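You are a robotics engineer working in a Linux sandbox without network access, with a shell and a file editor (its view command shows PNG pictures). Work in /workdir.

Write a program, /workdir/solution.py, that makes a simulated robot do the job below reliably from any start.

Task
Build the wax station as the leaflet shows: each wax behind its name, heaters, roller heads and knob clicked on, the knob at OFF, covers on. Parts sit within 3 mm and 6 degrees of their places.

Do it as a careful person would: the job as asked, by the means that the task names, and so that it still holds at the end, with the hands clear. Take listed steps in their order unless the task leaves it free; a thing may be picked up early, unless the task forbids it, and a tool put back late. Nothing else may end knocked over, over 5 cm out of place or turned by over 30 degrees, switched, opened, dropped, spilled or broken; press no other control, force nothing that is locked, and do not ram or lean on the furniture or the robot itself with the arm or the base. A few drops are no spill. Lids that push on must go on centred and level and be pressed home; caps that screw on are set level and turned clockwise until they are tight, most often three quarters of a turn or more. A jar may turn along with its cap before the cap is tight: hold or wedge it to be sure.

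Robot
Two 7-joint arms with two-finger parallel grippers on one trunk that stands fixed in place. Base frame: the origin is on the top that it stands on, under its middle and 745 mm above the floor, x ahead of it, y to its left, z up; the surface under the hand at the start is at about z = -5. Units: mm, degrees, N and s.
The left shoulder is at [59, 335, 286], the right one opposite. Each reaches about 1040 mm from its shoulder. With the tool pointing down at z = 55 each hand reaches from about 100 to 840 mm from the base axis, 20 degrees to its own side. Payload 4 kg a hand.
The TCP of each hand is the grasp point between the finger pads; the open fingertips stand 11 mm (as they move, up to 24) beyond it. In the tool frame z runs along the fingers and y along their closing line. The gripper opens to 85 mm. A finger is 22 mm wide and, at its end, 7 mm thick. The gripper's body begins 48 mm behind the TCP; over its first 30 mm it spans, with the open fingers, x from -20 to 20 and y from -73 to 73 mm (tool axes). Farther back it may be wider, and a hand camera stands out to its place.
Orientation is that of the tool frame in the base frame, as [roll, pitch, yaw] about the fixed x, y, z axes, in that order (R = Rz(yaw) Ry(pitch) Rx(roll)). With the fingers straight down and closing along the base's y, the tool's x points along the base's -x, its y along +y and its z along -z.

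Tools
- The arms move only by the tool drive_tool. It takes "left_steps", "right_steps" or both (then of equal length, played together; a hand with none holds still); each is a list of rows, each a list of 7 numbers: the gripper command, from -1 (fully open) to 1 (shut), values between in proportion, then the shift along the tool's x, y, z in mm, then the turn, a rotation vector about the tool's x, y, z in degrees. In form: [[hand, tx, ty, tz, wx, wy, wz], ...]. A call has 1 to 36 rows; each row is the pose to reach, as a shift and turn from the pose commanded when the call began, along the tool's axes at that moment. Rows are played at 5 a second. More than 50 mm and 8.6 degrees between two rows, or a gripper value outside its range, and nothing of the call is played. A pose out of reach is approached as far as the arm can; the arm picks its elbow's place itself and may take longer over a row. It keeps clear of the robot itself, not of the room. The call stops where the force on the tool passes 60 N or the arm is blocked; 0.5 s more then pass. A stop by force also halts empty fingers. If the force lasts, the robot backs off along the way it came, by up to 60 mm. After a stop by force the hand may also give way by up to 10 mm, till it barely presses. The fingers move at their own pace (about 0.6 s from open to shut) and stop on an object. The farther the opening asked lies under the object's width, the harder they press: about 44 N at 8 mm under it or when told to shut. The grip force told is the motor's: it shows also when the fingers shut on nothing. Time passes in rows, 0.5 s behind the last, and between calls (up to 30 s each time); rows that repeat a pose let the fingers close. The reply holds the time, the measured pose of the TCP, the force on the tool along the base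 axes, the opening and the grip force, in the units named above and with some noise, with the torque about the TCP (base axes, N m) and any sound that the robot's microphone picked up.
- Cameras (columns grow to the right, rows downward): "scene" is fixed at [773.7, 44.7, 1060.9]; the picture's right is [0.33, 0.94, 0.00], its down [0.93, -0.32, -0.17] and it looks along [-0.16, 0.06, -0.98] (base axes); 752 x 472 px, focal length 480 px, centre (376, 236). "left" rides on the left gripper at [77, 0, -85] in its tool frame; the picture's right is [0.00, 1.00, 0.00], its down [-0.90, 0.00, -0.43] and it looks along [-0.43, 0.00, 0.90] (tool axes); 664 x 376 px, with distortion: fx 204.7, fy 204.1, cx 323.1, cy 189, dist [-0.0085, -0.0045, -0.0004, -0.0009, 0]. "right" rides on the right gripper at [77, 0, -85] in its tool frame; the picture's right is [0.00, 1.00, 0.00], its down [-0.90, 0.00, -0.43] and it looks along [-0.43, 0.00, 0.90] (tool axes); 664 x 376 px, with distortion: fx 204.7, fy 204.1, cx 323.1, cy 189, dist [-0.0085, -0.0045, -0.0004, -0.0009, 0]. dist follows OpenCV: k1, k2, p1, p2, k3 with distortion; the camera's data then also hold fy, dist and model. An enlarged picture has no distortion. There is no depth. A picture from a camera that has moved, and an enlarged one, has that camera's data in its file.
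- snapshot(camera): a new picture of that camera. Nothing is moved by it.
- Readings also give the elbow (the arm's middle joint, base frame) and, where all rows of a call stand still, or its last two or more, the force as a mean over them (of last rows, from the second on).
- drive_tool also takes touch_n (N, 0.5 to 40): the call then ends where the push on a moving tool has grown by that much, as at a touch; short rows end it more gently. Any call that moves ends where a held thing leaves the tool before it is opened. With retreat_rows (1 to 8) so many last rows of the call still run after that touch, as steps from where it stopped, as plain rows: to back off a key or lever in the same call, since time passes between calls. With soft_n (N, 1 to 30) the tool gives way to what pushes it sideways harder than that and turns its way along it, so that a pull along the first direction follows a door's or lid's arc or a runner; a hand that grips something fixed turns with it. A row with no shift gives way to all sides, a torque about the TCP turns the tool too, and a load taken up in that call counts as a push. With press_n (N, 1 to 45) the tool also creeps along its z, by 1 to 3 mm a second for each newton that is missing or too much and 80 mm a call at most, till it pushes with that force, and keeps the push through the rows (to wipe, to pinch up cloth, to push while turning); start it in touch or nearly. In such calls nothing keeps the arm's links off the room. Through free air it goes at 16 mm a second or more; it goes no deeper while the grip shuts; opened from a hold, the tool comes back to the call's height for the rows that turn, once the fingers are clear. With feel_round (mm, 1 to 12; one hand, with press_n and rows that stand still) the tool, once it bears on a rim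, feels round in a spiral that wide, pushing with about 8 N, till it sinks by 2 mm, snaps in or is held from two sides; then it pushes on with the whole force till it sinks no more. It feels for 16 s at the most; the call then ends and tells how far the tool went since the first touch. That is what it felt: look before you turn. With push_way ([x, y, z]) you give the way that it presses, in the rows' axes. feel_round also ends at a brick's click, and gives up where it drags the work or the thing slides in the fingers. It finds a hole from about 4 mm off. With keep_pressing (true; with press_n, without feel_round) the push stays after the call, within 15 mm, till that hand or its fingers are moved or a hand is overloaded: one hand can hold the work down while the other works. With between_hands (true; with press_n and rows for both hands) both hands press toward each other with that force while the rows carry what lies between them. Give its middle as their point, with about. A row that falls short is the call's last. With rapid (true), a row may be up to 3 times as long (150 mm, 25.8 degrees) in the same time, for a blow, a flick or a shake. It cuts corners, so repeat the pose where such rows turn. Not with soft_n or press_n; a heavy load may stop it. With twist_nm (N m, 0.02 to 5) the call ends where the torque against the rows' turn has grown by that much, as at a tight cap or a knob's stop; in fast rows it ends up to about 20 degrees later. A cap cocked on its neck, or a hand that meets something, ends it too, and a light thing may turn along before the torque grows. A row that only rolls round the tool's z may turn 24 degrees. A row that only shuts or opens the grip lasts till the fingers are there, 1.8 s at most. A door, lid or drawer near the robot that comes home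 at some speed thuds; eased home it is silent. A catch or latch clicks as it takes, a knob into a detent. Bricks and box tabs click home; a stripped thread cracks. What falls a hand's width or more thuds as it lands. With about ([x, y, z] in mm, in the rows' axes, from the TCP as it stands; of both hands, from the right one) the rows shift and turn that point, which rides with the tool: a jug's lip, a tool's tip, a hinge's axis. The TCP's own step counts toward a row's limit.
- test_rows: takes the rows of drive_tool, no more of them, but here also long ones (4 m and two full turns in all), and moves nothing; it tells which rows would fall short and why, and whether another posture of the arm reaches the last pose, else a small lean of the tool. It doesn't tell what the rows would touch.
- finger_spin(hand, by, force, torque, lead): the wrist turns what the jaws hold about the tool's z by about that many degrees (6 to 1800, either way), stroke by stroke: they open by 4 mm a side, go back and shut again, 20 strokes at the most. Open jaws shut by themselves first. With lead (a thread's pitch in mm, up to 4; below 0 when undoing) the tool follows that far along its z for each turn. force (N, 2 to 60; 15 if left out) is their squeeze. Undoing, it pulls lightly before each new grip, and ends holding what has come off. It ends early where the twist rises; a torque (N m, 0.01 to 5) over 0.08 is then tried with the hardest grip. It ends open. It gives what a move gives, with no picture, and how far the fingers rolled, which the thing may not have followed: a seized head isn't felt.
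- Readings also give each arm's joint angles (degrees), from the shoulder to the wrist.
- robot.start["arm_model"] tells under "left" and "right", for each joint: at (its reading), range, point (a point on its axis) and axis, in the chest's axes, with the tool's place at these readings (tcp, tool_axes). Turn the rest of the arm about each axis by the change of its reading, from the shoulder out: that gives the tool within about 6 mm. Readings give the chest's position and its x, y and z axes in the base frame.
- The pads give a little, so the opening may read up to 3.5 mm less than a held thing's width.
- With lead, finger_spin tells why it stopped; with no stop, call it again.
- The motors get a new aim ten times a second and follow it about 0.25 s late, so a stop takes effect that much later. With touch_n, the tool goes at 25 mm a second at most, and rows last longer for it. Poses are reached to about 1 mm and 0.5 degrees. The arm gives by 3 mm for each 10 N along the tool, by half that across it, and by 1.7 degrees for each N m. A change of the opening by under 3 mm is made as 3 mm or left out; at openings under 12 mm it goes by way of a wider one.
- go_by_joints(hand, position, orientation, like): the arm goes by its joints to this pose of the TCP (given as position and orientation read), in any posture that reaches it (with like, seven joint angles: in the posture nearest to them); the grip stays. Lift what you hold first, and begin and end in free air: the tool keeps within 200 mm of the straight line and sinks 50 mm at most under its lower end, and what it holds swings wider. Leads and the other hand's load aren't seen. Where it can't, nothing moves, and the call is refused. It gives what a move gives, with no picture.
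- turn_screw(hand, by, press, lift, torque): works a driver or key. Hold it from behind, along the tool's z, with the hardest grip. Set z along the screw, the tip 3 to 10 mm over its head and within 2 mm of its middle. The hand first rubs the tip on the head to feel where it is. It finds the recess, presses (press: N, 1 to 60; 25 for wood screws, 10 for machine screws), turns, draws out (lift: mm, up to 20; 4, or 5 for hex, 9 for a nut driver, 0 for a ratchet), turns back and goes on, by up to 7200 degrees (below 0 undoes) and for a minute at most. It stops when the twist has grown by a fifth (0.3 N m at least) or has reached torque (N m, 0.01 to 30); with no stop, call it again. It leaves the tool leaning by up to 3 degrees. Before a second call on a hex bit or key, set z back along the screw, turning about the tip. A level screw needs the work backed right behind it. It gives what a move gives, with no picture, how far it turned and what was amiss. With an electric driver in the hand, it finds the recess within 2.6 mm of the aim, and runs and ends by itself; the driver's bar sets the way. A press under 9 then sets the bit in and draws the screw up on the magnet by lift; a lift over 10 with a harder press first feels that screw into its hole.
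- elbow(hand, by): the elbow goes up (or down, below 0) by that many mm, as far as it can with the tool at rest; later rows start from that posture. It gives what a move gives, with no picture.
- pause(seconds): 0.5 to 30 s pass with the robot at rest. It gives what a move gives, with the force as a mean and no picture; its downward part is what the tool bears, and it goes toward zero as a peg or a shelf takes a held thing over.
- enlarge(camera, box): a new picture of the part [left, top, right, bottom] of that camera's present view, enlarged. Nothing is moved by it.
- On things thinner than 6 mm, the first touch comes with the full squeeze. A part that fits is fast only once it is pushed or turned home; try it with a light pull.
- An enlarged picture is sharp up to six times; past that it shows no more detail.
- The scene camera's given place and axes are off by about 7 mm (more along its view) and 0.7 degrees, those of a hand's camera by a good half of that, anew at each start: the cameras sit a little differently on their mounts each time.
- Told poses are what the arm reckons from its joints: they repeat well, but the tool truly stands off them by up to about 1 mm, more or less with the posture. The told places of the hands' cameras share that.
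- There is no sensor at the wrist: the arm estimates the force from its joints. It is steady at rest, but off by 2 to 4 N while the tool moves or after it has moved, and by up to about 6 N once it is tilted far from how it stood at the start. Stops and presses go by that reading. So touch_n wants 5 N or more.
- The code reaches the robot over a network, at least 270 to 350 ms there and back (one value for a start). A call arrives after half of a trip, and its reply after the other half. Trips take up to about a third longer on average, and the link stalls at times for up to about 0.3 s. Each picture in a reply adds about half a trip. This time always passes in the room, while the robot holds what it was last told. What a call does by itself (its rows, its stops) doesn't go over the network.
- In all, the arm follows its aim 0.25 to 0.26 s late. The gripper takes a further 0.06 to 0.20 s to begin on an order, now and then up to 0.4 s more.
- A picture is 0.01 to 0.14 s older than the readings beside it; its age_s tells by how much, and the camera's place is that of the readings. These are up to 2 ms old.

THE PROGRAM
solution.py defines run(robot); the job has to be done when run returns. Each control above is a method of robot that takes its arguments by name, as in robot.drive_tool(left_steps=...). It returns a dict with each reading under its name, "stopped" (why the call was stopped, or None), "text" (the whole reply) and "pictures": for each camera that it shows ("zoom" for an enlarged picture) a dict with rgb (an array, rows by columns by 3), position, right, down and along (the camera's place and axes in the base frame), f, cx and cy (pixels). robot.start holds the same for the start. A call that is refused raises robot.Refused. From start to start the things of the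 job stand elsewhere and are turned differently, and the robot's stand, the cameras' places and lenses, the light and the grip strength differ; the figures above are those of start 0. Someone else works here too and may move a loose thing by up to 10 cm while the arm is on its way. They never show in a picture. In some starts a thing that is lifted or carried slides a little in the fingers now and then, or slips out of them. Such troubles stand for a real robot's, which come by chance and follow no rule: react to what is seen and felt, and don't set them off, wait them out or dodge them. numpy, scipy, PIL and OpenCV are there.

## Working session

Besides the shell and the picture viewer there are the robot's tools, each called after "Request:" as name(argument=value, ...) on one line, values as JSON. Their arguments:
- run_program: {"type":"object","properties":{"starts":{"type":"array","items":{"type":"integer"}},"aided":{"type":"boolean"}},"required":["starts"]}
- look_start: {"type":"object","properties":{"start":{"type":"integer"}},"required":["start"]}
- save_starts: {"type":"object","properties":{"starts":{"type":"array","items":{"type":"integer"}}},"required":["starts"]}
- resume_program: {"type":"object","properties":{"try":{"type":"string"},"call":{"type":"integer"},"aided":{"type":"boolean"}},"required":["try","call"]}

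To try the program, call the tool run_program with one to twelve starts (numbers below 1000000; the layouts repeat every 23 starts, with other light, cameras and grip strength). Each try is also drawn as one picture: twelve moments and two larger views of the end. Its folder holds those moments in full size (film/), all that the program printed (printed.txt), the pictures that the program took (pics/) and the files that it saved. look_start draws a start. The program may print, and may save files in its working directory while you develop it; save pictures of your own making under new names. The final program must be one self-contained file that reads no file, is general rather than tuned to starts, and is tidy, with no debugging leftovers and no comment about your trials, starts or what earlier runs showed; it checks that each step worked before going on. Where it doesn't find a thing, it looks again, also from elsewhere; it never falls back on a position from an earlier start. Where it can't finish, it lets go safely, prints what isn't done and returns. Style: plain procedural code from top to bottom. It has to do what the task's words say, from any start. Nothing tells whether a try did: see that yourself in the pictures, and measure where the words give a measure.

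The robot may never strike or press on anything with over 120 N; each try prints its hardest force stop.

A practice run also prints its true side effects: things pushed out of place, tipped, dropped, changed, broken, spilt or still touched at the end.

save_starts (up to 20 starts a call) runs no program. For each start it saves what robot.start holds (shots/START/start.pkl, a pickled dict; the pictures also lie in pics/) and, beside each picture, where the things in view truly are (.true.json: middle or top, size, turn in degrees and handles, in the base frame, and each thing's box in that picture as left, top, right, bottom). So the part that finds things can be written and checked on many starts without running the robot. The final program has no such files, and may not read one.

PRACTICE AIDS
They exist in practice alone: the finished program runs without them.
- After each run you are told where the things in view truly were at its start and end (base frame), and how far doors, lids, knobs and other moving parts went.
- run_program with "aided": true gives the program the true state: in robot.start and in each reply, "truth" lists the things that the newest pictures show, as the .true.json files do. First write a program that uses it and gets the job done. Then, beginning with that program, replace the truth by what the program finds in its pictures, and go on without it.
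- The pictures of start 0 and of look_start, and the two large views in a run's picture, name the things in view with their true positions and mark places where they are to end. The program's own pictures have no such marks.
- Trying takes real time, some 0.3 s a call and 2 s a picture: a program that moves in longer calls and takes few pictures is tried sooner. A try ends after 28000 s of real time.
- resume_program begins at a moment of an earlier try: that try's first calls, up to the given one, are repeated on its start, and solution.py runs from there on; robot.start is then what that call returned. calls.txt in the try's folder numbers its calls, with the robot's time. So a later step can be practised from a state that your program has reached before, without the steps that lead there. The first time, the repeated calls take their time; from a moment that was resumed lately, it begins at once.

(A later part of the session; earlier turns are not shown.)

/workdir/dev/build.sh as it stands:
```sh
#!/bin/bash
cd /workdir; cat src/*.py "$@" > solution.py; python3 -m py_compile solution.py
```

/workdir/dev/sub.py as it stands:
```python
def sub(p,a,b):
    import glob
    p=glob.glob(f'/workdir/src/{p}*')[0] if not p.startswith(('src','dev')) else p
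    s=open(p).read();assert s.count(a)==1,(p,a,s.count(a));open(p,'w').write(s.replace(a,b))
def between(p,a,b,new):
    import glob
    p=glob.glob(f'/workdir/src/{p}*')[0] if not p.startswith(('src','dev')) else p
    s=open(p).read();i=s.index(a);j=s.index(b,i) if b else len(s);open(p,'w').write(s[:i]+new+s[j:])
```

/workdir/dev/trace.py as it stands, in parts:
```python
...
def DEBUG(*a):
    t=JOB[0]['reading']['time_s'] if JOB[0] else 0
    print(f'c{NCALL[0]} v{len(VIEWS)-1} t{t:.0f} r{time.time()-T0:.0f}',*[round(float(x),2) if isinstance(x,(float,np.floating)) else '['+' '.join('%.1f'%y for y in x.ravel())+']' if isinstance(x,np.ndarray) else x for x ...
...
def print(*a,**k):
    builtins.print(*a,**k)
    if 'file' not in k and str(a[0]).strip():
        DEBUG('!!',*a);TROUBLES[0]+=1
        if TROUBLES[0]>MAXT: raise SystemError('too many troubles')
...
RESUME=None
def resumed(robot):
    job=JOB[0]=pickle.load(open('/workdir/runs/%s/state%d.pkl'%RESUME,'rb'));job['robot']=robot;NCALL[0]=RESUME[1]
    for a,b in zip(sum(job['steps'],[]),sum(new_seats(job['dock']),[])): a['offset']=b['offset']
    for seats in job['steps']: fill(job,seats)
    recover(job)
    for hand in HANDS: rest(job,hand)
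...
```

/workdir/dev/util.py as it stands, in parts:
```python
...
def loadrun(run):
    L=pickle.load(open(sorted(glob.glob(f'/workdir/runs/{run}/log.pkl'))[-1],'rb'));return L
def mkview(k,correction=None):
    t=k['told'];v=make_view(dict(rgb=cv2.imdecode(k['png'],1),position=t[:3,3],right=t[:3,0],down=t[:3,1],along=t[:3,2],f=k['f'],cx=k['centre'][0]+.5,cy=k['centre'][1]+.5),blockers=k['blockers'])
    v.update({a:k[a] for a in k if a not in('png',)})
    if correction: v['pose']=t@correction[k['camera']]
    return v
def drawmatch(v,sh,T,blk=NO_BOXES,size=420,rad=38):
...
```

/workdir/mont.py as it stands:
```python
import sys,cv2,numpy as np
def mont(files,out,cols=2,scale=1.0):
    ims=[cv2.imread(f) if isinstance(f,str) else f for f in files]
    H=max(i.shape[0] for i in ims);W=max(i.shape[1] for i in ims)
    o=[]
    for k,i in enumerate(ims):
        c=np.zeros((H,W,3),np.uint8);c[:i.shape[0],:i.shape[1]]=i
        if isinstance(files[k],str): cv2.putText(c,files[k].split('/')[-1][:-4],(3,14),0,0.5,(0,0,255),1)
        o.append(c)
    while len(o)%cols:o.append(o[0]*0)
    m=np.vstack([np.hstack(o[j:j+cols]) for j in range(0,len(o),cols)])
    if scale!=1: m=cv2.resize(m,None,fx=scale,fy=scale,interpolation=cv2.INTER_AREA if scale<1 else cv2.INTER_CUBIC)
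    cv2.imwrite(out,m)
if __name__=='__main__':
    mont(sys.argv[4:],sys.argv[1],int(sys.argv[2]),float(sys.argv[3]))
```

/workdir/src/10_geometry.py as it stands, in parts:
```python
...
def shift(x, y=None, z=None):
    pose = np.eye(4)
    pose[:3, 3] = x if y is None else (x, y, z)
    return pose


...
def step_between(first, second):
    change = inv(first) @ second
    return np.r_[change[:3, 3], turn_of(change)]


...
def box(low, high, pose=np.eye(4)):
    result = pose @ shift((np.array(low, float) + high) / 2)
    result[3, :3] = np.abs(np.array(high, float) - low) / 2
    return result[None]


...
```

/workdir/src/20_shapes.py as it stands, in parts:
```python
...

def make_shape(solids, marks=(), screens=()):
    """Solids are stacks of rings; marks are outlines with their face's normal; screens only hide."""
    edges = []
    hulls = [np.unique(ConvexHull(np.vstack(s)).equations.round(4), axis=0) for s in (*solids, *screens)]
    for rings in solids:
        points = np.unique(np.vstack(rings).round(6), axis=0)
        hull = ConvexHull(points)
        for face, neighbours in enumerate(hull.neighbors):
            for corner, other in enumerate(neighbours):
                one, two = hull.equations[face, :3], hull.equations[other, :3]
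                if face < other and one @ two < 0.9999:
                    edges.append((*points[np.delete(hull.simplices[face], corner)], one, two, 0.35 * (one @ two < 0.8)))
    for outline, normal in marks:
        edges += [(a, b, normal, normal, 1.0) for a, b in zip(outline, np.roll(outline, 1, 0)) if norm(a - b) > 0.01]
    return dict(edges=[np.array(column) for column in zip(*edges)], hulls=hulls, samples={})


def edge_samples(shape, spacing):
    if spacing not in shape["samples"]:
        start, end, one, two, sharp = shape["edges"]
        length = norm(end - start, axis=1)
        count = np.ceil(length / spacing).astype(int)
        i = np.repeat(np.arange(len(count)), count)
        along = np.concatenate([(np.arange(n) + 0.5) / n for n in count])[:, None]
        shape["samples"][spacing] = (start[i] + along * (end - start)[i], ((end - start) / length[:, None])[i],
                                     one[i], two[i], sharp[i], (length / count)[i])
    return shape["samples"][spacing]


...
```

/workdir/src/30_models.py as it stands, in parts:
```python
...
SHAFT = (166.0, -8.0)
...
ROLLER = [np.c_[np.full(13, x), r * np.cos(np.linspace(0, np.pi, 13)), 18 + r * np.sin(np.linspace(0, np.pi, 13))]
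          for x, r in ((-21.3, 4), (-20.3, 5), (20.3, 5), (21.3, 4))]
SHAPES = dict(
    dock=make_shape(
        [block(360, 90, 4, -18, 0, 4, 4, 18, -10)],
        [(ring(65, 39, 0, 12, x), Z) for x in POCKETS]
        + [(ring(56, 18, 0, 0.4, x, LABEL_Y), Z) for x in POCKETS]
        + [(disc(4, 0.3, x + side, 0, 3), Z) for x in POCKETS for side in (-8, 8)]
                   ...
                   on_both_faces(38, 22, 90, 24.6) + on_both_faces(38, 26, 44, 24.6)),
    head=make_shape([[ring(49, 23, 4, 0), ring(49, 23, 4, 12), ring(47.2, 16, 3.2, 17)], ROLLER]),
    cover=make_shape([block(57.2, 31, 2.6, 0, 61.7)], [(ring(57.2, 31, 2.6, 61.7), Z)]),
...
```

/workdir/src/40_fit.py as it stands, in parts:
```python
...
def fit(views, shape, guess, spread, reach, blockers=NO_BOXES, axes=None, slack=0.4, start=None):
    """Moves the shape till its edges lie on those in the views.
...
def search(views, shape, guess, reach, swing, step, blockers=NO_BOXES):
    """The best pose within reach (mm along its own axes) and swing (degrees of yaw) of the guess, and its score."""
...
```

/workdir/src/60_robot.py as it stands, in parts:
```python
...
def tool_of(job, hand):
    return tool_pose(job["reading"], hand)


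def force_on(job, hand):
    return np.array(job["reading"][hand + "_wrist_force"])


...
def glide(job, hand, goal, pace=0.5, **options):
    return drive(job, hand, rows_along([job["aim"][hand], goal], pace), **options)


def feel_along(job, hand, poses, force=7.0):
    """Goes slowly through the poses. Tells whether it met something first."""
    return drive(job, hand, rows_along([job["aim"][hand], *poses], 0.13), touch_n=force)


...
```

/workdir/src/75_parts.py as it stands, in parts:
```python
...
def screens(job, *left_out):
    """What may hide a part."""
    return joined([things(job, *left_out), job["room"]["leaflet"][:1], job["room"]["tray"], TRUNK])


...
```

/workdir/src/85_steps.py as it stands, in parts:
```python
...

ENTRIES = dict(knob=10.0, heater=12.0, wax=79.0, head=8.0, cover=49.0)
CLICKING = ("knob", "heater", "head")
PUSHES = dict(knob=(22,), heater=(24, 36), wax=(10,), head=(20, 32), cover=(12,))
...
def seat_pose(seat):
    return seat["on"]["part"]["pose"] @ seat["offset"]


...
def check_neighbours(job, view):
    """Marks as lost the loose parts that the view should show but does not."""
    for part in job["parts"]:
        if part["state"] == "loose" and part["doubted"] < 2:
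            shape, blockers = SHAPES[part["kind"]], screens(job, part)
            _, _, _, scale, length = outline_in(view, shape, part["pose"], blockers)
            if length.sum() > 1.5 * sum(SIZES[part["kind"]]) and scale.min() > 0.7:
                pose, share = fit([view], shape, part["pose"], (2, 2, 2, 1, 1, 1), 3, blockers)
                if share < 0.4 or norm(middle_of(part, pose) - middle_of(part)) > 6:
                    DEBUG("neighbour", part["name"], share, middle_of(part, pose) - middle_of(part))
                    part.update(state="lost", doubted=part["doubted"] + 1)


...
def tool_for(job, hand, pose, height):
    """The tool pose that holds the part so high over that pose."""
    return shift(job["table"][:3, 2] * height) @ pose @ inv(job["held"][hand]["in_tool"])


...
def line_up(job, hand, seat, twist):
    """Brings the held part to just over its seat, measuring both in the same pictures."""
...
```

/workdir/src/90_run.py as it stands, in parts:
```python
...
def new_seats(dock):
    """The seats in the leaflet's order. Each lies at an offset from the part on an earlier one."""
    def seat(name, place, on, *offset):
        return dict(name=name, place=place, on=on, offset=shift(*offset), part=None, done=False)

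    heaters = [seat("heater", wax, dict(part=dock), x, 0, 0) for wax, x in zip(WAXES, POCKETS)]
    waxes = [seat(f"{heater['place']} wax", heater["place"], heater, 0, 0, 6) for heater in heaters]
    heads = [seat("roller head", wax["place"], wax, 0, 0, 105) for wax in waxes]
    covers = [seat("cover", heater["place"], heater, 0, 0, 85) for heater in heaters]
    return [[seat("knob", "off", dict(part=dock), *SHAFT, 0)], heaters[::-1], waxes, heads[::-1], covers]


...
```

View /workdir/pics/a.png

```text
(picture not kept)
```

```bash
cd /workdir && cat > /tmp/t4.py <<'E'
exec(open('/workdir/dev/util.py').read())
L=loadrun('013*');ims=[];raw=[]
for n in (92,93,97,99,100):
    k=L['views'][n];v=mkview(k);J=pickle.loads(k['state']);h=k['camera']
    if J['held'][h]: T=k['tool']@J['held'][h]['in_tool']
    else: T=min([p['pose'] for p in J['parts'] if p['kind']=='head'],key=lambda T:norm(T[:3,3]-k['tool'][:3,3]))
    T,q=fit([v],SHAPES['head'],T,(1,1,.5,.1,.1,1),1.5,slack=.05);print(n,q)
    ims.append(drawmatch(v,SHAPES['head'],T,size=600,rad=34)[:,150:450]);raw.append(drawmatch(v,SHAPES['head'],T,box((-2000,-2000,0),(2000,2000,v['pose'][2,3]-20)),size=600,rad=34)[:,150:450])
os.remove('pics/a.png');cv2.imwrite('pics/a.png',np.vstack([np.hstack(ims),np.hstack(raw)]))
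E
python3 /tmp/t4.py; python3 -c "
import json,glob
for t in json.load(open(glob.glob('shots/2/pics/*scene.true.json')[0]))[:12]: print(t)" | cut -c1-250
```

```text
92 0.793231503133418
93 0.4682743328769133
97 0.7117770323290933
99 0.6601887007443648
100 0.6147479041731425Traceback (most recent call last):
  File "<string>", line 3, in <module>
    for t in json.load(open(glob.glob('shots/2/pics/*scene.true.json')[0]))[:12]: print(t)
             ~~~~~~~~~~~~~~~~~~~~~~~~~~~~~~~~~~~~~~~~~~~~~~~~~~~~~~~~~~~~~~^^^^^
KeyError: slice(None, 12, None)
```

View /workdir/pics/a.png

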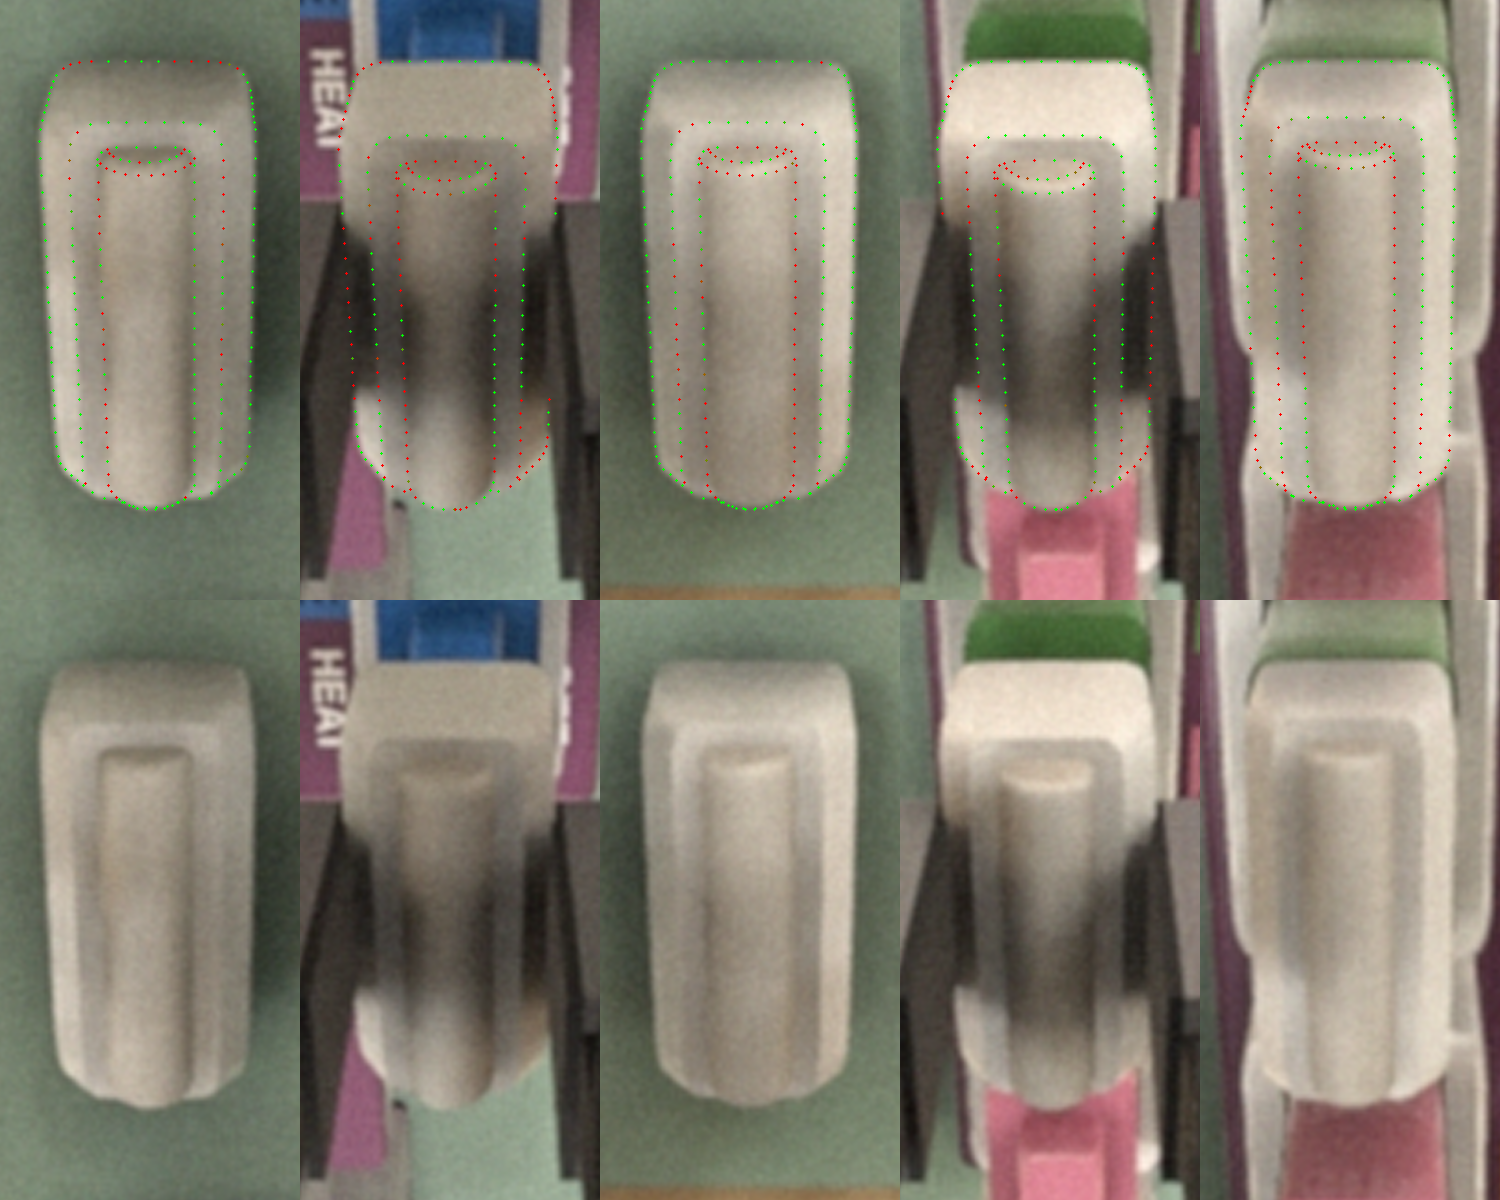

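```bash
cd /workdir && sed -n 337p runs/013_start2/mycalls.txt | cut -c200-400; python3 - <<'E'
exec(open('dev/sub.py').read())
sub('20','''def make_shape(solids, marks=(), screens=()):
    """Solids are stacks of rings; marks are outlines with their face's normal; screens only hide."""''','''def make_shape(solids, marks=(), screens=(), weights=(1, 1)):
    """Solids are stacks of rings; marks are outlines with their face's normal; screens only hide.

    The weights tell how clearly each solid's edges stand out.
    """''')
sub('20','    for rings in solids:\n','    for rings, weight in zip(solids, weights):\n')
sub('20','0.35 * (one @ two < 0.8)))','0.35 * (one @ two < 0.8), weight))')
sub('20','normal, normal, 1.0) for','normal, normal, 1.0, 1.0) for')
sub('20','start, end, one, two, sharp = shape','start, end, one, two, sharp, weight = shape')
sub('20','(length / count)[i])','(weight * length / count)[i])')
sub('30','17)], ROLLER]),','17)], ROLLER], weights=(1, 0.4)),')
sub('85','(2, 2, 2, 1, 1, 1), 3, blockers)','(2, 2, 0.3, 0.3, 0.3, 1), 3, blockers, axes=job["table"])')
sub('85','wax=79.0, head=8.0, cover=49.0','wax=73.0, head=8.0, cover=55.0')
sub('90','x, 0, 0) for wax','x, 0, 0.5) for wax')
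sub('90','heater, 0, 0, 6)','heater, 0, 0, 11.5)')
sub('90','*SHAFT, 0)]','*SHAFT, 0.7)]')
sub('dev/trace.py',"a['offset']=b['offset']","""
        a['offset']=b['offset']
        if a['part']: a['part']['pose']=seat_pose(a)""")
E
cat > dev/x_opt.py <<'E'
OVERSHOOT=8;SEATED=10;MAXT=4;RESUME=('013_start2',319)
_sr=sits_right
def sits_right(job,views,seat,part):
    r=_sr(job,views,seat,part)
    goal=seat_pose(seat);g=search(views,SHAPES[part['kind']],goal,(2,2,14),0,.7,screens(job,part))[0]
    p,q=fit(views,SHAPES[part['kind']],g,(2,2,2,1,1,4),1.5,screens(job,part),slack=.05)
    DEBUG('wide',step_between(goal,p),q)
    return True
_li=lower_in;SCANNED=set()
def lower_in(job,hand,seat,twist):
    kind=job['held'][hand]['part']['kind'];goal=seat_pose(seat)@twist
    if kind not in SCANNED:
        SCANNED.add(kind);top=dict(head=12,cover=56)[kind];st=dict(head=.6,cover=1.)[kind]
        for d in [(0,0)]+[(0,st*k) for k in(-3,-2,-1,0,1,2,3)]+[(st*k,0) for k in(-3,-2,-1,1,2,3)]:
            g=goal@shift(*d,0)
            glide(job,hand,tool_for(job,hand,g,top+2),.3)
            feel_along(job,hand,[tool_for(job,hand,g,h) for h in(top,-8)],6)
            DEBUG('scan',np.array(d),step_between(goal,tool_of(job,hand)@job['held'][hand]['in_tool']),force_on(job,hand))
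        glide(job,hand,tool_for(job,hand,goal,top+4),.3)
        line_up(job,hand,seat,twist)
    return _li(job,hand,seat,twist)
PUSHES.update(head=(8,12,16,20,24,28,32,36),cover=(6,12,20))
E
dev/build.sh dev/trace.py dev/x_opt.py; sed -n 319p runs/013_start2/calls.txt;  sed -n 319p runs/013_start2/mycalls.txt; ls runs/013_start2 | tr '\n' ' '
```

```text
'the right tool went since the first touch': [0.1, -1.3, -0.9]}
319 626.9 s enlarge
319 enlarge {'camera': 'left', 'box': [149, 95, 485, 286]} view 90
calls.txt debug.txt film film.png log.pkl mycalls.txt pics printed.txt solution.py state120.pkl state141.pkl state159.pkl state180.pkl state199.pkl state221.pkl state237.pkl state248.pkl state266.pkl state282.pkl state299.pkl state319.pkl state352.pkl state373.pkl state96.pkl 
```

Request:
resume_program(try="013_start2", call=319)

```text
start 2: the program ran to its end; ended at 1155 s after 274 calls; force stops 0; side effects: none; picture: runs/014_start2/film.png
truly, at the start (base frame, mm): honey wax cartridge middle [333.0, 317.0, 52.0], turned -15.0 degrees; roller cover middle [627.0, 175.0, 35.0], turned 84.0 degrees; rose wax cartridge middle [414.0, 114.0, 60.0], turned 156.0 degrees; roller cover middle [636.0, 267.0, 35.0], turned 84.0 degrees; aloe wax cartridge middle [439.0, 201.0, 60.0], turned 106.0 degrees; roller cover middle [562.0, 182.0, 35.0], turned 84.0 degrees; azure wax cartridge middle [493.0, 300.0, 60.0], turned -58.0 degrees; roller cover middle [571.0, 273.0, 35.0], turned 84.0 degrees; cartridge heater middle [442.0, -298.0, 46.0], turned 84.0 degrees; roller head middle [576.0, -312.0, 15.0], turned 84.0 degrees; cartridge heater middle [432.0, -390.0, 46.0], turned 84.0 degrees; roller head middle [567.0, -404.0, 15.0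], turned 84.0 degrees; cartridge heater middle [367.0, -291.0, 46.0], turned 84.0 degrees; roller head middle [511.0, -306.0, 15.0], turned 84.0 degrees; cartridge heater middle [358.0, -382.0, 46.0], turned 84.0 degrees; roller head middle [496.0, -379.0, 15.0], turned -103.0 degrees
truly, at the end (base frame, mm): honey wax cartridge middle [485.0, -190.0, 92.0], turned 84.0 degrees; roller cover middle [508.0, 38.0, 140.0], turned -96.0 degrees; rose wax cartridge middle [492.0, -114.0, 92.0], turned 84.0 degrees; roller cover middle [501.0, -38.0, 140.0], turned -96.0 degrees; aloe wax cartridge middle [500.0, -38.0, 92.0], turned 84.0 degrees; roller cover middle [492.0, -113.0, 140.0], turned 84.0 degrees; azure wax cartridge middle [508.0, 39.0, 92.0], turned -96.0 degrees; roller cover middle [486.0, -190.0, 140.0], turned 84.0 degrees; cartridge heater middle [508.0, 38.0, 66.0], turned 84.0 degrees; roller head middle [492.0, -114.0, 152.0], turned 84.0 degrees; cartridge heater middle [500.0, -38.0, 66.0], turned 84.0 degrees; roller head middle [500.0, -38.0, 153.0], turned 84.0 degrees; cartridge heater middle [492.0, -113.0, 66.0], turned 84.0 degrees; roller head middle [509.0, 38.0, 152.0], turned 84.0 degrees; cartridge heater middle [484.0, -189.0, 66.0], turned 84.0 degrees; roller head middle [485.0, -190.0, 153.0], turned -96.0 degrees
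Trying again, as the roller head is not where it was.
```

```bash
cd /workdir && d=$(ls -d runs/*/ | tail -1); echo $d; cat $d/debug.txt | cut -c1-150 | cut -d' ' -f1,2,5- | grep -v " dock "
```

```text
runs/014_start2/
c319 v-1 PLAN fit roller head azure right 27.25 [43, 43] 18 [0.0 0.0 0.0]
c325 v0 check roller head [-0.6 -0.5 0.2 -0.0 -0.0 0.1] 0.63
c327 v1 check roller head [-0.1 0.1 0.2 -0.0 -0.0 0.0] 0.73
c332 v2 hold roller head [-0.2 -0.2 0.0 -0.0 -0.1 -0.0] 0.54 [-0.4 -0.2 0.4 -0.0 -0.2 -0.1] 0.54
c332 v2 seat azure wax [-0.2 0.4 -0.0 -0.0 -0.0 -0.1] 0.7
c334 v3 hold roller head [-0.2 0.1 0.0 -0.0 -0.0 -0.0] 0.52 [-0.5 0.2 0.6 -0.0 -0.1 -0.0] 0.53
c334 v3 seat azure wax [0.2 0.0 0.0 0.0 0.0 -0.0] 0.67
c336 v3 scan [0.0 0.0] [0.3 -0.8 7.3 -0.3 -0.3 0.1] [1.7 0.8 1.2]
c338 v3 scan [0.0 -1.8] [-0.6 -1.7 8.5 0.3 0.1 -0.4] [0.3 -0.7 2.0]
c340 v3 scan [0.0 -1.2] [0.4 -1.0 7.6 -0.4 -0.0 0.3] [2.4 1.0 0.9]
c342 v3 scan [0.0 -0.6] [0.4 -0.9 7.1 0.0 0.3 -0.2] [1.5 -0.1 0.7]
c344 v3 scan [0.0 0.0] [0.1 -0.2 8.0 0.0 -0.4 0.2] [1.9 0.8 1.7]
c346 v3 scan [0.0 0.6] [-0.1 0.9 7.3 0.2 0.3 0.1] [1.4 1.7 0.2]
c348 v3 scan [0.0 1.2] [-0.0 0.7 8.0 -0.3 -0.0 -0.4] [1.8 1.2 0.6]
c350 v3 scan [0.0 1.8] [0.2 1.6 7.4 -0.3 -0.0 0.1] [1.7 -0.2 1.1]
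c352 v3 scan [-1.8 0.0] [-1.3 0.7 7.7 0.4 -0.2 0.1] [0.7 -0.2 1.0]
c354 v3 scan [-1.2 0.0] [-0.9 -0.9 7.5 -0.3 -0.1 0.1] [0.9 -0.4 1.6]
c356 v3 scan [-0.6 0.0] [-0.6 -0.1 7.2 0.0 0.1 0.1] [1.2 1.7 1.5]
c358 v3 scan [0.6 0.0] [0.3 -0.7 7.4 0.0 0.2 -0.4] [0.4 -0.6 0.4]
c360 v3 scan [1.2 0.0] [0.7 0.3 7.7 -0.1 -0.2 0.1] [1.1 -0.8 0.4]
c362 v3 scan [1.8 0.0] [2.2 0.6 8.6 -0.1 -0.2 0.1] [2.0 1.1 0.6]
c364 v4 hold roller head [0.1 -0.1 0.0 -0.0 0.1 -0.0] 0.49 [0.1 -0.2 -0.2 -0.0 0.7 -0.0] 0.52
c364 v4 seat azure wax [-0.1 -0.1 -0.0 0.0 -0.0 0.0] 0.67
c366 v5 hold roller head [0.2 -0.1 0.1 -0.0 0.0 -0.0] 0.52 [0.1 -0.2 0.1 -0.0 0.3 -0.0] 0.53
c366 v5 seat azure wax [0.0 -0.0 -0.0 0.0 -0.0 0.0] 0.67
c367 v5 touch 7.43
c368 v5 pressed 8 7.13 0
c369 v5 pressed 12 6.83 0
c370 v5 pressed 16 6.13 0
c371 v5 pressed 20 5.53 0
c372 v5 pressed 24 4.73 0
c373 v5 pressed 28 4.23 0
c374 v5 pressed 32 -0.37 1
c379 v6 sits roller head [0.5 -1.0 1.0 0.1 -0.1 -1.9] 0.53
c379 v6 wide [0.2 -1.6 1.9 0.0 0.2 0.5] 0.68
c379 v6 PLAN fit roller head aloe right 28.46 [43, 43] 18 [0.0 0.0 180.0]
c383 v7 check roller head [-0.2 -0.6 -0.0 -0.0 -0.0 0.1] 0.78
c385 v8 check roller head [0.3 0.2 -0.0 -0.0 0.0 0.1] 0.8
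c390 v9 hold roller head [0.4 0.5 -0.1 -0.0 -0.0 0.0] 0.61 [0.7 0.5 0.1 -0.0 -0.9 -0.0] 0.61
c390 v9 seat aloe wax [-0.1 -0.6 -0.0 0.0 -0.0 -0.2] 0.58
c392 v10 hold roller head [0.0 -0.3 0.1 0.0 0.1 0.0] 0.68 [0.1 -0.3 0.3 0.0 0.2 0.0] 0.68
c392 v10 seat aloe wax [-0.2 -0.5 0.0 0.0 -0.0 -0.2] 0.63
c393 v10 touch 5.72
c394 v10 pressed 8 5.72 0
c395 v10 pressed 12 5.72 0
c396 v10 pressed 16 5.12 0
c397 v10 pressed 20 4.13 0
c398 v10 pressed 24 0.52 1
c403 v11 sits roller head [-0.1 -0.2 -0.5 0.1 0.1 -0.0] 0.72
c403 v11 wide [-0.2 -0.2 -0.6 0.1 0.1 0.0] 0.72
c403 v11 PLAN fit roller head rose right 28.6 [43, 43] 18 [0.0 0.0 0.0]
c407 v12 check roller head [0.3 -0.6 -0.0 -0.0 0.0 -0.0] 0.71
c409 v13 check roller head [0.0 -0.0 -0.0 -0.0 0.0 -0.0] 0.02
c409 v13 !! Trying again, as the roller head is not where it was.
c419 v18 roller head 0 [531.3 -352.6 15.2] 0.14 1.0 0.76
c419 v18 PLAN fit roller head rose right 56.74 [69, 69] 18 [0.0 0.0 90.0]
c421 v19 check roller head [-0.1 -0.2 -0.2 0.0 0.0 0.1] 0.77
c423 v20 check roller head [-0.0 -0.2 -0.1 0.0 -0.0 0.2] 0.82
c428 v21 hold roller head [0.4 -0.3 -0.3 -0.2 0.0 -0.0] 0.75 [0.3 -0.1 -1.2 -1.7 -0.0 0.1] 0.8
c428 v21 seat rose wax [0.0 -0.6 -0.1 0.0 0.0 0.1] 0.75
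c430 v22 hold roller head [0.2 0.1 -0.1 -0.1 0.0 -0.0] 0.78 [0.2 0.3 -0.4 -0.2 0.0 -0.0] 0.78
c430 v22 seat rose wax [-0.0 -0.1 0.0 -0.0 -0.0 0.1] 0.89
c431 v22 touch 5.36
c432 v22 pressed 8 5.05 0
c433 v22 pressed 12 5.06 0
c434 v22 pressed 16 4.66 0
c435 v22 pressed 20 4.16 0
c436 v22 pressed 24 0.05 1
c441 v23 sits roller head [-0.7 0.6 0.8 -0.4 -0.1 -0.3] 0.78
c441 v23 wide [-0.6 0.4 1.0 -0.4 -0.2 -0.4] 0.79
c441 v23 PLAN fit roller head honey right 29.34 [43, 43] 18 [0.0 0.0 180.0]
c443 v24 check roller head [0.0 -0.4 -0.1 0.0 0.0 -0.0] 0.73
c445 v25 check roller head [0.0 0.0 -0.1 -0.0 0.0 0.0] 0.79
c451 v26 hold roller head [-1.0 0.0 0.1 0.0 -0.3 -0.0] 0.47 [-2.3 0.2 -2.4 0.0 0.8 0.0] 0.57
c451 v26 seat honey wax [-0.1 -0.5 -0.0 0.0 -0.0 -0.2] 0.67
c453 v27 hold roller head [0.0 -0.3 0.1 0.0 0.0 0.1] 0.61 [0.3 -0.3 0.7 0.0 0.0 0.0] 0.64
c453 v27 seat honey wax [-0.0 -0.0 -0.0 0.0 -0.0 -0.0] 0.72
c454 v27 touch 6.04
c455 v27 pressed 8 6.04 0
c456 v27 pressed 12 5.84 0
c457 v27 pressed 16 5.14 0
c458 v27 pressed 20 4.44 0
c459 v27 pressed 24 3.94 0
c460 v27 pressed 28 2.53 0
c461 v27 pressed 32 -1.97 1
c466 v28 sits roller head [-0.3 -0.1 0.3 0.1 0.4 -0.3] 0.76
c466 v28 wide [-0.3 -0.1 0.5 0.1 0.3 -0.2] 0.76
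c466 v28 PLAN fit cover honey left 37.59 [52, 52] 22 [12.6 -0.0 179.6]
c471 v29 check cover [0.8 -0.3 0.8 -0.5 1.2 0.1] 0.9
c473 v30 check cover [-0.1 0.1 -0.2 0.0 0.0 0.1] 0.85
c478 v31 hold cover [-1.2 0.1 0.3 0.0 1.0 -0.1] 0.61 [-4.3 0.3 -1.9 -0.1 0.6 -0.0] 0.65
c478 v31 seat heater [-0.1 -0.3 0.0 0.0 0.0 0.0] 0.94
c480 v32 hold cover [-0.3 -0.0 -0.8 -0.0 -0.3 0.0] 0.61 [-0.2 0.1 -1.2 -0.1 -2.0 -0.1] 0.67
c480 v32 seat heater [0.0 0.0 0.0 0.0 0.0 0.0] 0.98
c482 v32 scan [0.0 0.0] [0.1 -0.6 0.5 -0.2 -0.1 -0.0] [0.3 0.9 2.9]
c484 v32 scan [0.0 -3.0] [0.4 -1.5 0.0 0.4 0.2 -0.1] [-0.7 0.9 1.9]
c486 v32 scan [0.0 -2.0] [-1.0 -1.1 0.2 -0.2 0.2 0.4] [0.4 0.2 1.9]
c488 v32 scan [0.0 -1.0] [0.1 -1.1 0.4 -0.3 -0.2 0.1] [0.0 1.7 1.2]
c490 v32 scan [0.0 0.0] [-0.2 -0.4 0.0 0.1 0.2 0.0] [0.5 0.4 3.1]
c492 v32 scan [0.0 1.0] [-0.4 1.6 0.0 0.3 0.0 -0.0] [0.0 1.1 1.7]
c494 v32 scan [0.0 2.0] [-0.0 1.3 0.3 -0.1 -0.3 -0.1] [0.4 0.6 1.1]
c496 v32 scan [0.0 3.0] [-0.2 2.2 10.2 -0.3 -0.1 -0.1] [1.5 0.3 -0.1]
c498 v32 scan [-3.0 0.0] [-3.5 0.8 48.9 0.2 0.2 -0.1] [-0.1 1.4 1.0]
c500 v32 scan [-2.0 0.0] [-1.0 0.2 0.2 0.1 -0.2 -0.1] [0.4 1.0 2.2]
c502 v32 scan [-1.0 0.0] [-1.2 -0.5 0.2 -0.2 0.1 -0.0] [-0.2 1.1 1.5]
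c504 v32 scan [1.0 0.0] [0.2 0.3 0.2 0.0 -0.2 -0.1] [-0.5 0.4 1.8]
c506 v32 scan [2.0 0.0] [1.9 -0.2 0.0 0.2 0.0 0.3] [-0.7 -0.6 1.8]
c508 v32 scan [3.0 0.0] [2.3 0.2 -0.1 0.0 0.1 -0.2] [0.4 -0.5 2.4]
c510 v33 hold cover [0.2 0.1 -1.3 0.0 -1.5 0.0] 0.64 [-3.6 0.2 -2.9 -0.0 2.8 0.0] 0.7
c510 v33 seat heater [-0.1 0.0 0.0 0.0 0.0 -0.0] 0.94
c512 v34 hold cover [-0.1 0.1 0.9 0.0 0.1 -0.0] 0.73 [0.0 0.2 1.1 0.1 0.1 -0.1] 0.71
c512 v34 seat heater [0.0 -0.0 0.0 0.0 0.0 0.1] 0.91
c513 v34 touch 49.17
c514 v34 felt [-3.6 -0.9 -1.7 0.2 2.5 -0.4]
c515 v34 pressed 6 -1.84 0
c516 v34 pressed 12 -1.93 0
c517 v34 pressed 20 -1.93 0
c522 v35 sits cover [-0.1 -1.4 0.4 0.2 -0.0 -0.2] 0.94
c522 v35 wide [-0.1 -1.2 0.4 0.2 -0.0 -0.2] 0.93
c522 v35 PLAN fit cover rose left 34.72 [52, 46] 28 [0.0 0.0 0.0]
c526 v36 check cover [0.2 -0.9 0.4 -0.5 -0.6 0.3] 0.93
c528 v37 check cover [-2.8 0.4 1.1 0.3 2.4 -0.2] 0.9
c533 v38 hold cover [0.5 0.0 0.3 -0.0 -0.2 0.0] 0.73 [0.5 0.0 0.3 -0.0 -0.2 0.1] 0.73
c533 v38 seat heater [-0.5 -0.5 -0.0 0.0 -0.0 0.2] 0.97
c535 v39 hold cover [0.2 0.2 -0.0 -0.1 -0.1 0.0] 0.73 [2.5 -0.2 -2.2 -0.0 0.3 -0.1] 0.77
c535 v39 seat heater [0.0 -0.0 0.0 -0.0 -0.0 0.0] 1.0
c536 v39 touch 0.0
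c537 v39 pressed 6 -0.1 0
c538 v39 pressed 12 -0.1 0
c539 v39 pressed 20 -0.1 0
c544 v40 sits cover [0.3 -0.2 0.7 -0.0 1.0 0.4] 0.62
c544 v40 wide [-0.5 -0.4 -0.6 -0.2 0.2 0.2] 0.65
c544 v40 PLAN fit cover aloe left 32.55 [52, 52] 22 [0.0 0.0 0.0]
c547 v41 check cover [-1.3 -0.1 0.7 0.0 0.0 0.1] 0.96
c549 v42 check cover [0.2 -0.2 -0.0 0.0 0.0 0.0] 0.92
c556 v43 hold cover [-0.1 -0.1 -0.9 0.1 -0.1 0.0] 0.63 [0.2 -0.2 -1.4 0.1 -0.1 0.1] 0.63
c556 v43 seat heater [-0.2 -0.4 0.0 0.0 -0.0 0.0] 0.89
c558 v44 hold cover [-0.2 -0.1 0.2 0.1 0.1 0.1] 0.67 [2.0 -0.3 -0.4 0.1 -2.3 0.2] 0.69
c558 v44 seat heater [0.2 -0.0 -0.0 0.0 0.0 0.1] 0.84
c559 v44 touch -0.1
c560 v44 pressed 6 -0.1 0
c561 v44 pressed 12 -0.1 0
c562 v44 pressed 20 -0.2 0
c567 v45 sits cover [1.0 0.3 1.2 -0.5 0.5 -0.0] 0.6
c567 v45 wide [0.1 -1.3 -0.0 -0.5 -0.2 0.1] 0.63
c567 v45 PLAN fit cover azure left 32.35 [52, 52] 22 [0.0 0.0 0.0]
c571 v46 check cover [-1.5 -0.1 0.8 0.0 -0.0 0.0] 0.94
c573 v47 check cover [0.3 -0.2 -0.1 0.0 0.0 0.0] 0.93
c580 v48 hold cover [-0.1 0.2 -0.2 -0.0 -0.2 0.1] 0.67 [-0.0 0.2 -0.3 -0.0 -0.2 0.1] 0.69
c580 v48 seat heater [-0.0 -0.4 0.0 0.0 0.0 -0.2] 0.88
c582 v49 hold cover [-0.0 -0.4 -0.7 -0.0 0.0 0.1] 0.7 [0.2 -0.4 -1.0 0.1 0.0 0.1] 0.72
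c582 v49 seat heater [-0.1 0.0 0.0 0.0 0.0 0.0] 0.93
c583 v49 touch 0.47
c584 v49 pressed 6 0.47 0
c585 v49 pressed 12 0.37 0
c586 v49 pressed 20 0.47 0
c591 v50 sits cover [0.3 0.6 1.0 -0.7 -0.4 -0.1] 0.61
c591 v50 wide [-1.4 -0.9 -0.9 -0.1 0.8 0.1] 0.69
```

View /workdir/runs/014_start2/film.png

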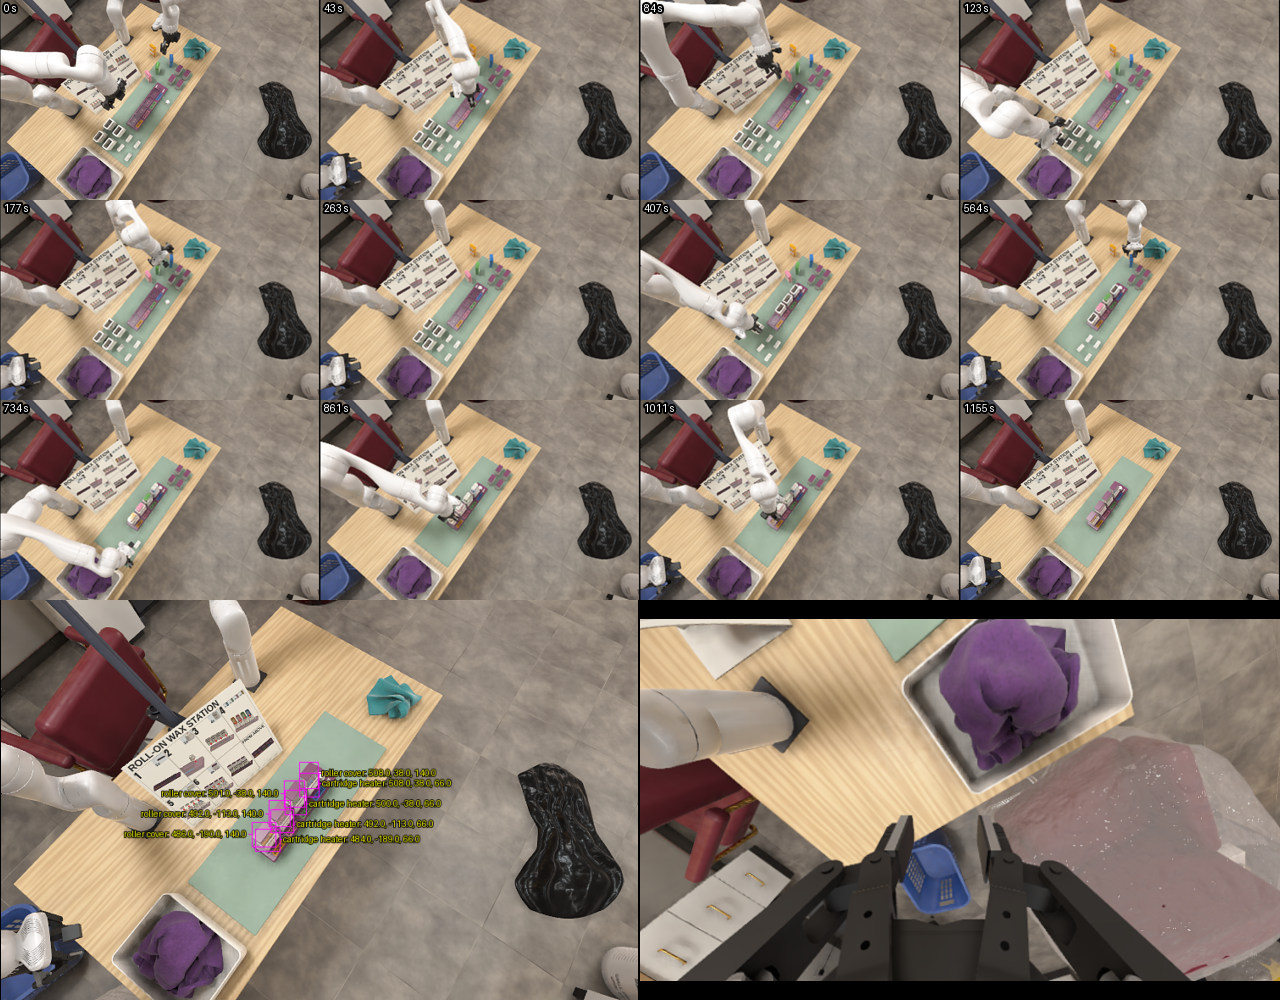

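```bash
cd /workdir && cat > /tmp/t4.py <<'E'
exec(open('/workdir/dev/util.py').read())
L=loadrun('014*');ims=[];raw=[]
for n in (42,37,39,44,45):
    k=L['views'][n];v=mkview(k);J=pickle.loads(k['state']);h=k['camera']
    if J['held'][h]: T=k['tool']@J['held'][h]['in_tool']
    else: T=min([p['pose'] for p in J['parts'] if p['kind']=='cover'],key=lambda T:norm(T[:3,3]-k['tool'][:3,3]))
    T,q=fit([v],SHAPES['cover'],T,(1,1,.5,.1,.1,1),1.5,slack=.05);print(n,q)
    ims.append(drawmatch(v,SHAPES['cover'],T,size=600,rad=56)[:,150:450]);raw.append(drawmatch(v,SHAPES['cover'],T,box((-2000,-2000,0),(2000,2000,v['pose'][2,3]-20)),size=600,rad=56)[:,150:450])
os.remove('pics/a.png');cv2.imwrite('pics/a.png',np.vstack([np.hstack(ims),np.hstack(raw)]))
E
python3 /tmp/t4.py; python3 -c "
import json,glob
d=json.load(open(glob.glob('shots/2/pics/*scene.true.json')[0]));print(d.keys())
for t in list(d.values())[-1][:18]: print(t)" | cut -c1-200 | grep -i "cover\|head" | head -7
```

```text
42 0.9114139563207947
37 0.8950424733147051
39 0.732919116348973
44 0.6642910280616382
45 0.551685917600713
{'name': 'roller cover', 'centre': [627.0, 175.0, 35.0], 'size': [58.0, 32.0, 62.0], 'yaw': 84.0, 'tilt': 0, 'foot_top_z': [4.0, 66.0], 'box': [412, 186, 433, 214]}
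{'name': 'roller cover', 'centre': [636.0, 267.0, 35.0], 'size': [58.0, 32.0, 62.0], 'yaw': 84.0, 'tilt': 0, 'foot_top_z': [4.0, 66.0], 'box': [428, 163, 450, 191]}
{'name': 'roller cover', 'centre': [562.0, 182.0, 35.0], 'size': [58.0, 32.0, 62.0], 'yaw': 84.0, 'tilt': 0, 'foot_top_z': [4.0, 66.0], 'box': [394, 175, 414, 202]}
{'name': 'roller cover', 'centre': [571.0, 273.0, 35.0], 'size': [58.0, 32.0, 62.0], 'yaw': 84.0, 'tilt': 0, 'foot_top_z': [4.0, 66.0], 'box': [411, 152, 431, 180]}
{'name': 'roller head', 'centre': [576.0, -312.0, 15.0], 'size': [49.0, 23.0, 23.0], 'yaw': 84.0, 'tilt': 0, 'foot_top_z': [4.0, 27.0], 'box': [314, 331, 331, 351]}
{'name': 'roller head', 'centre': [567.0, -404.0, 15.0], 'size': [49.0, 23.0, 23.0], 'yaw': 84.0, 'tilt': 0, 'foot_top_z': [4.0, 27.0], 'box': [292, 361, 310, 381]}
{'name': 'roller head', 'centre': [511.0, -306.0, 15.0], 'size': [49.0, 23.0, 23.0], 'yaw': 84.0, 'tilt': 0, 'foot_top_z': [4.0, 27.0], 'box': [295, 317, 312, 337]}
```

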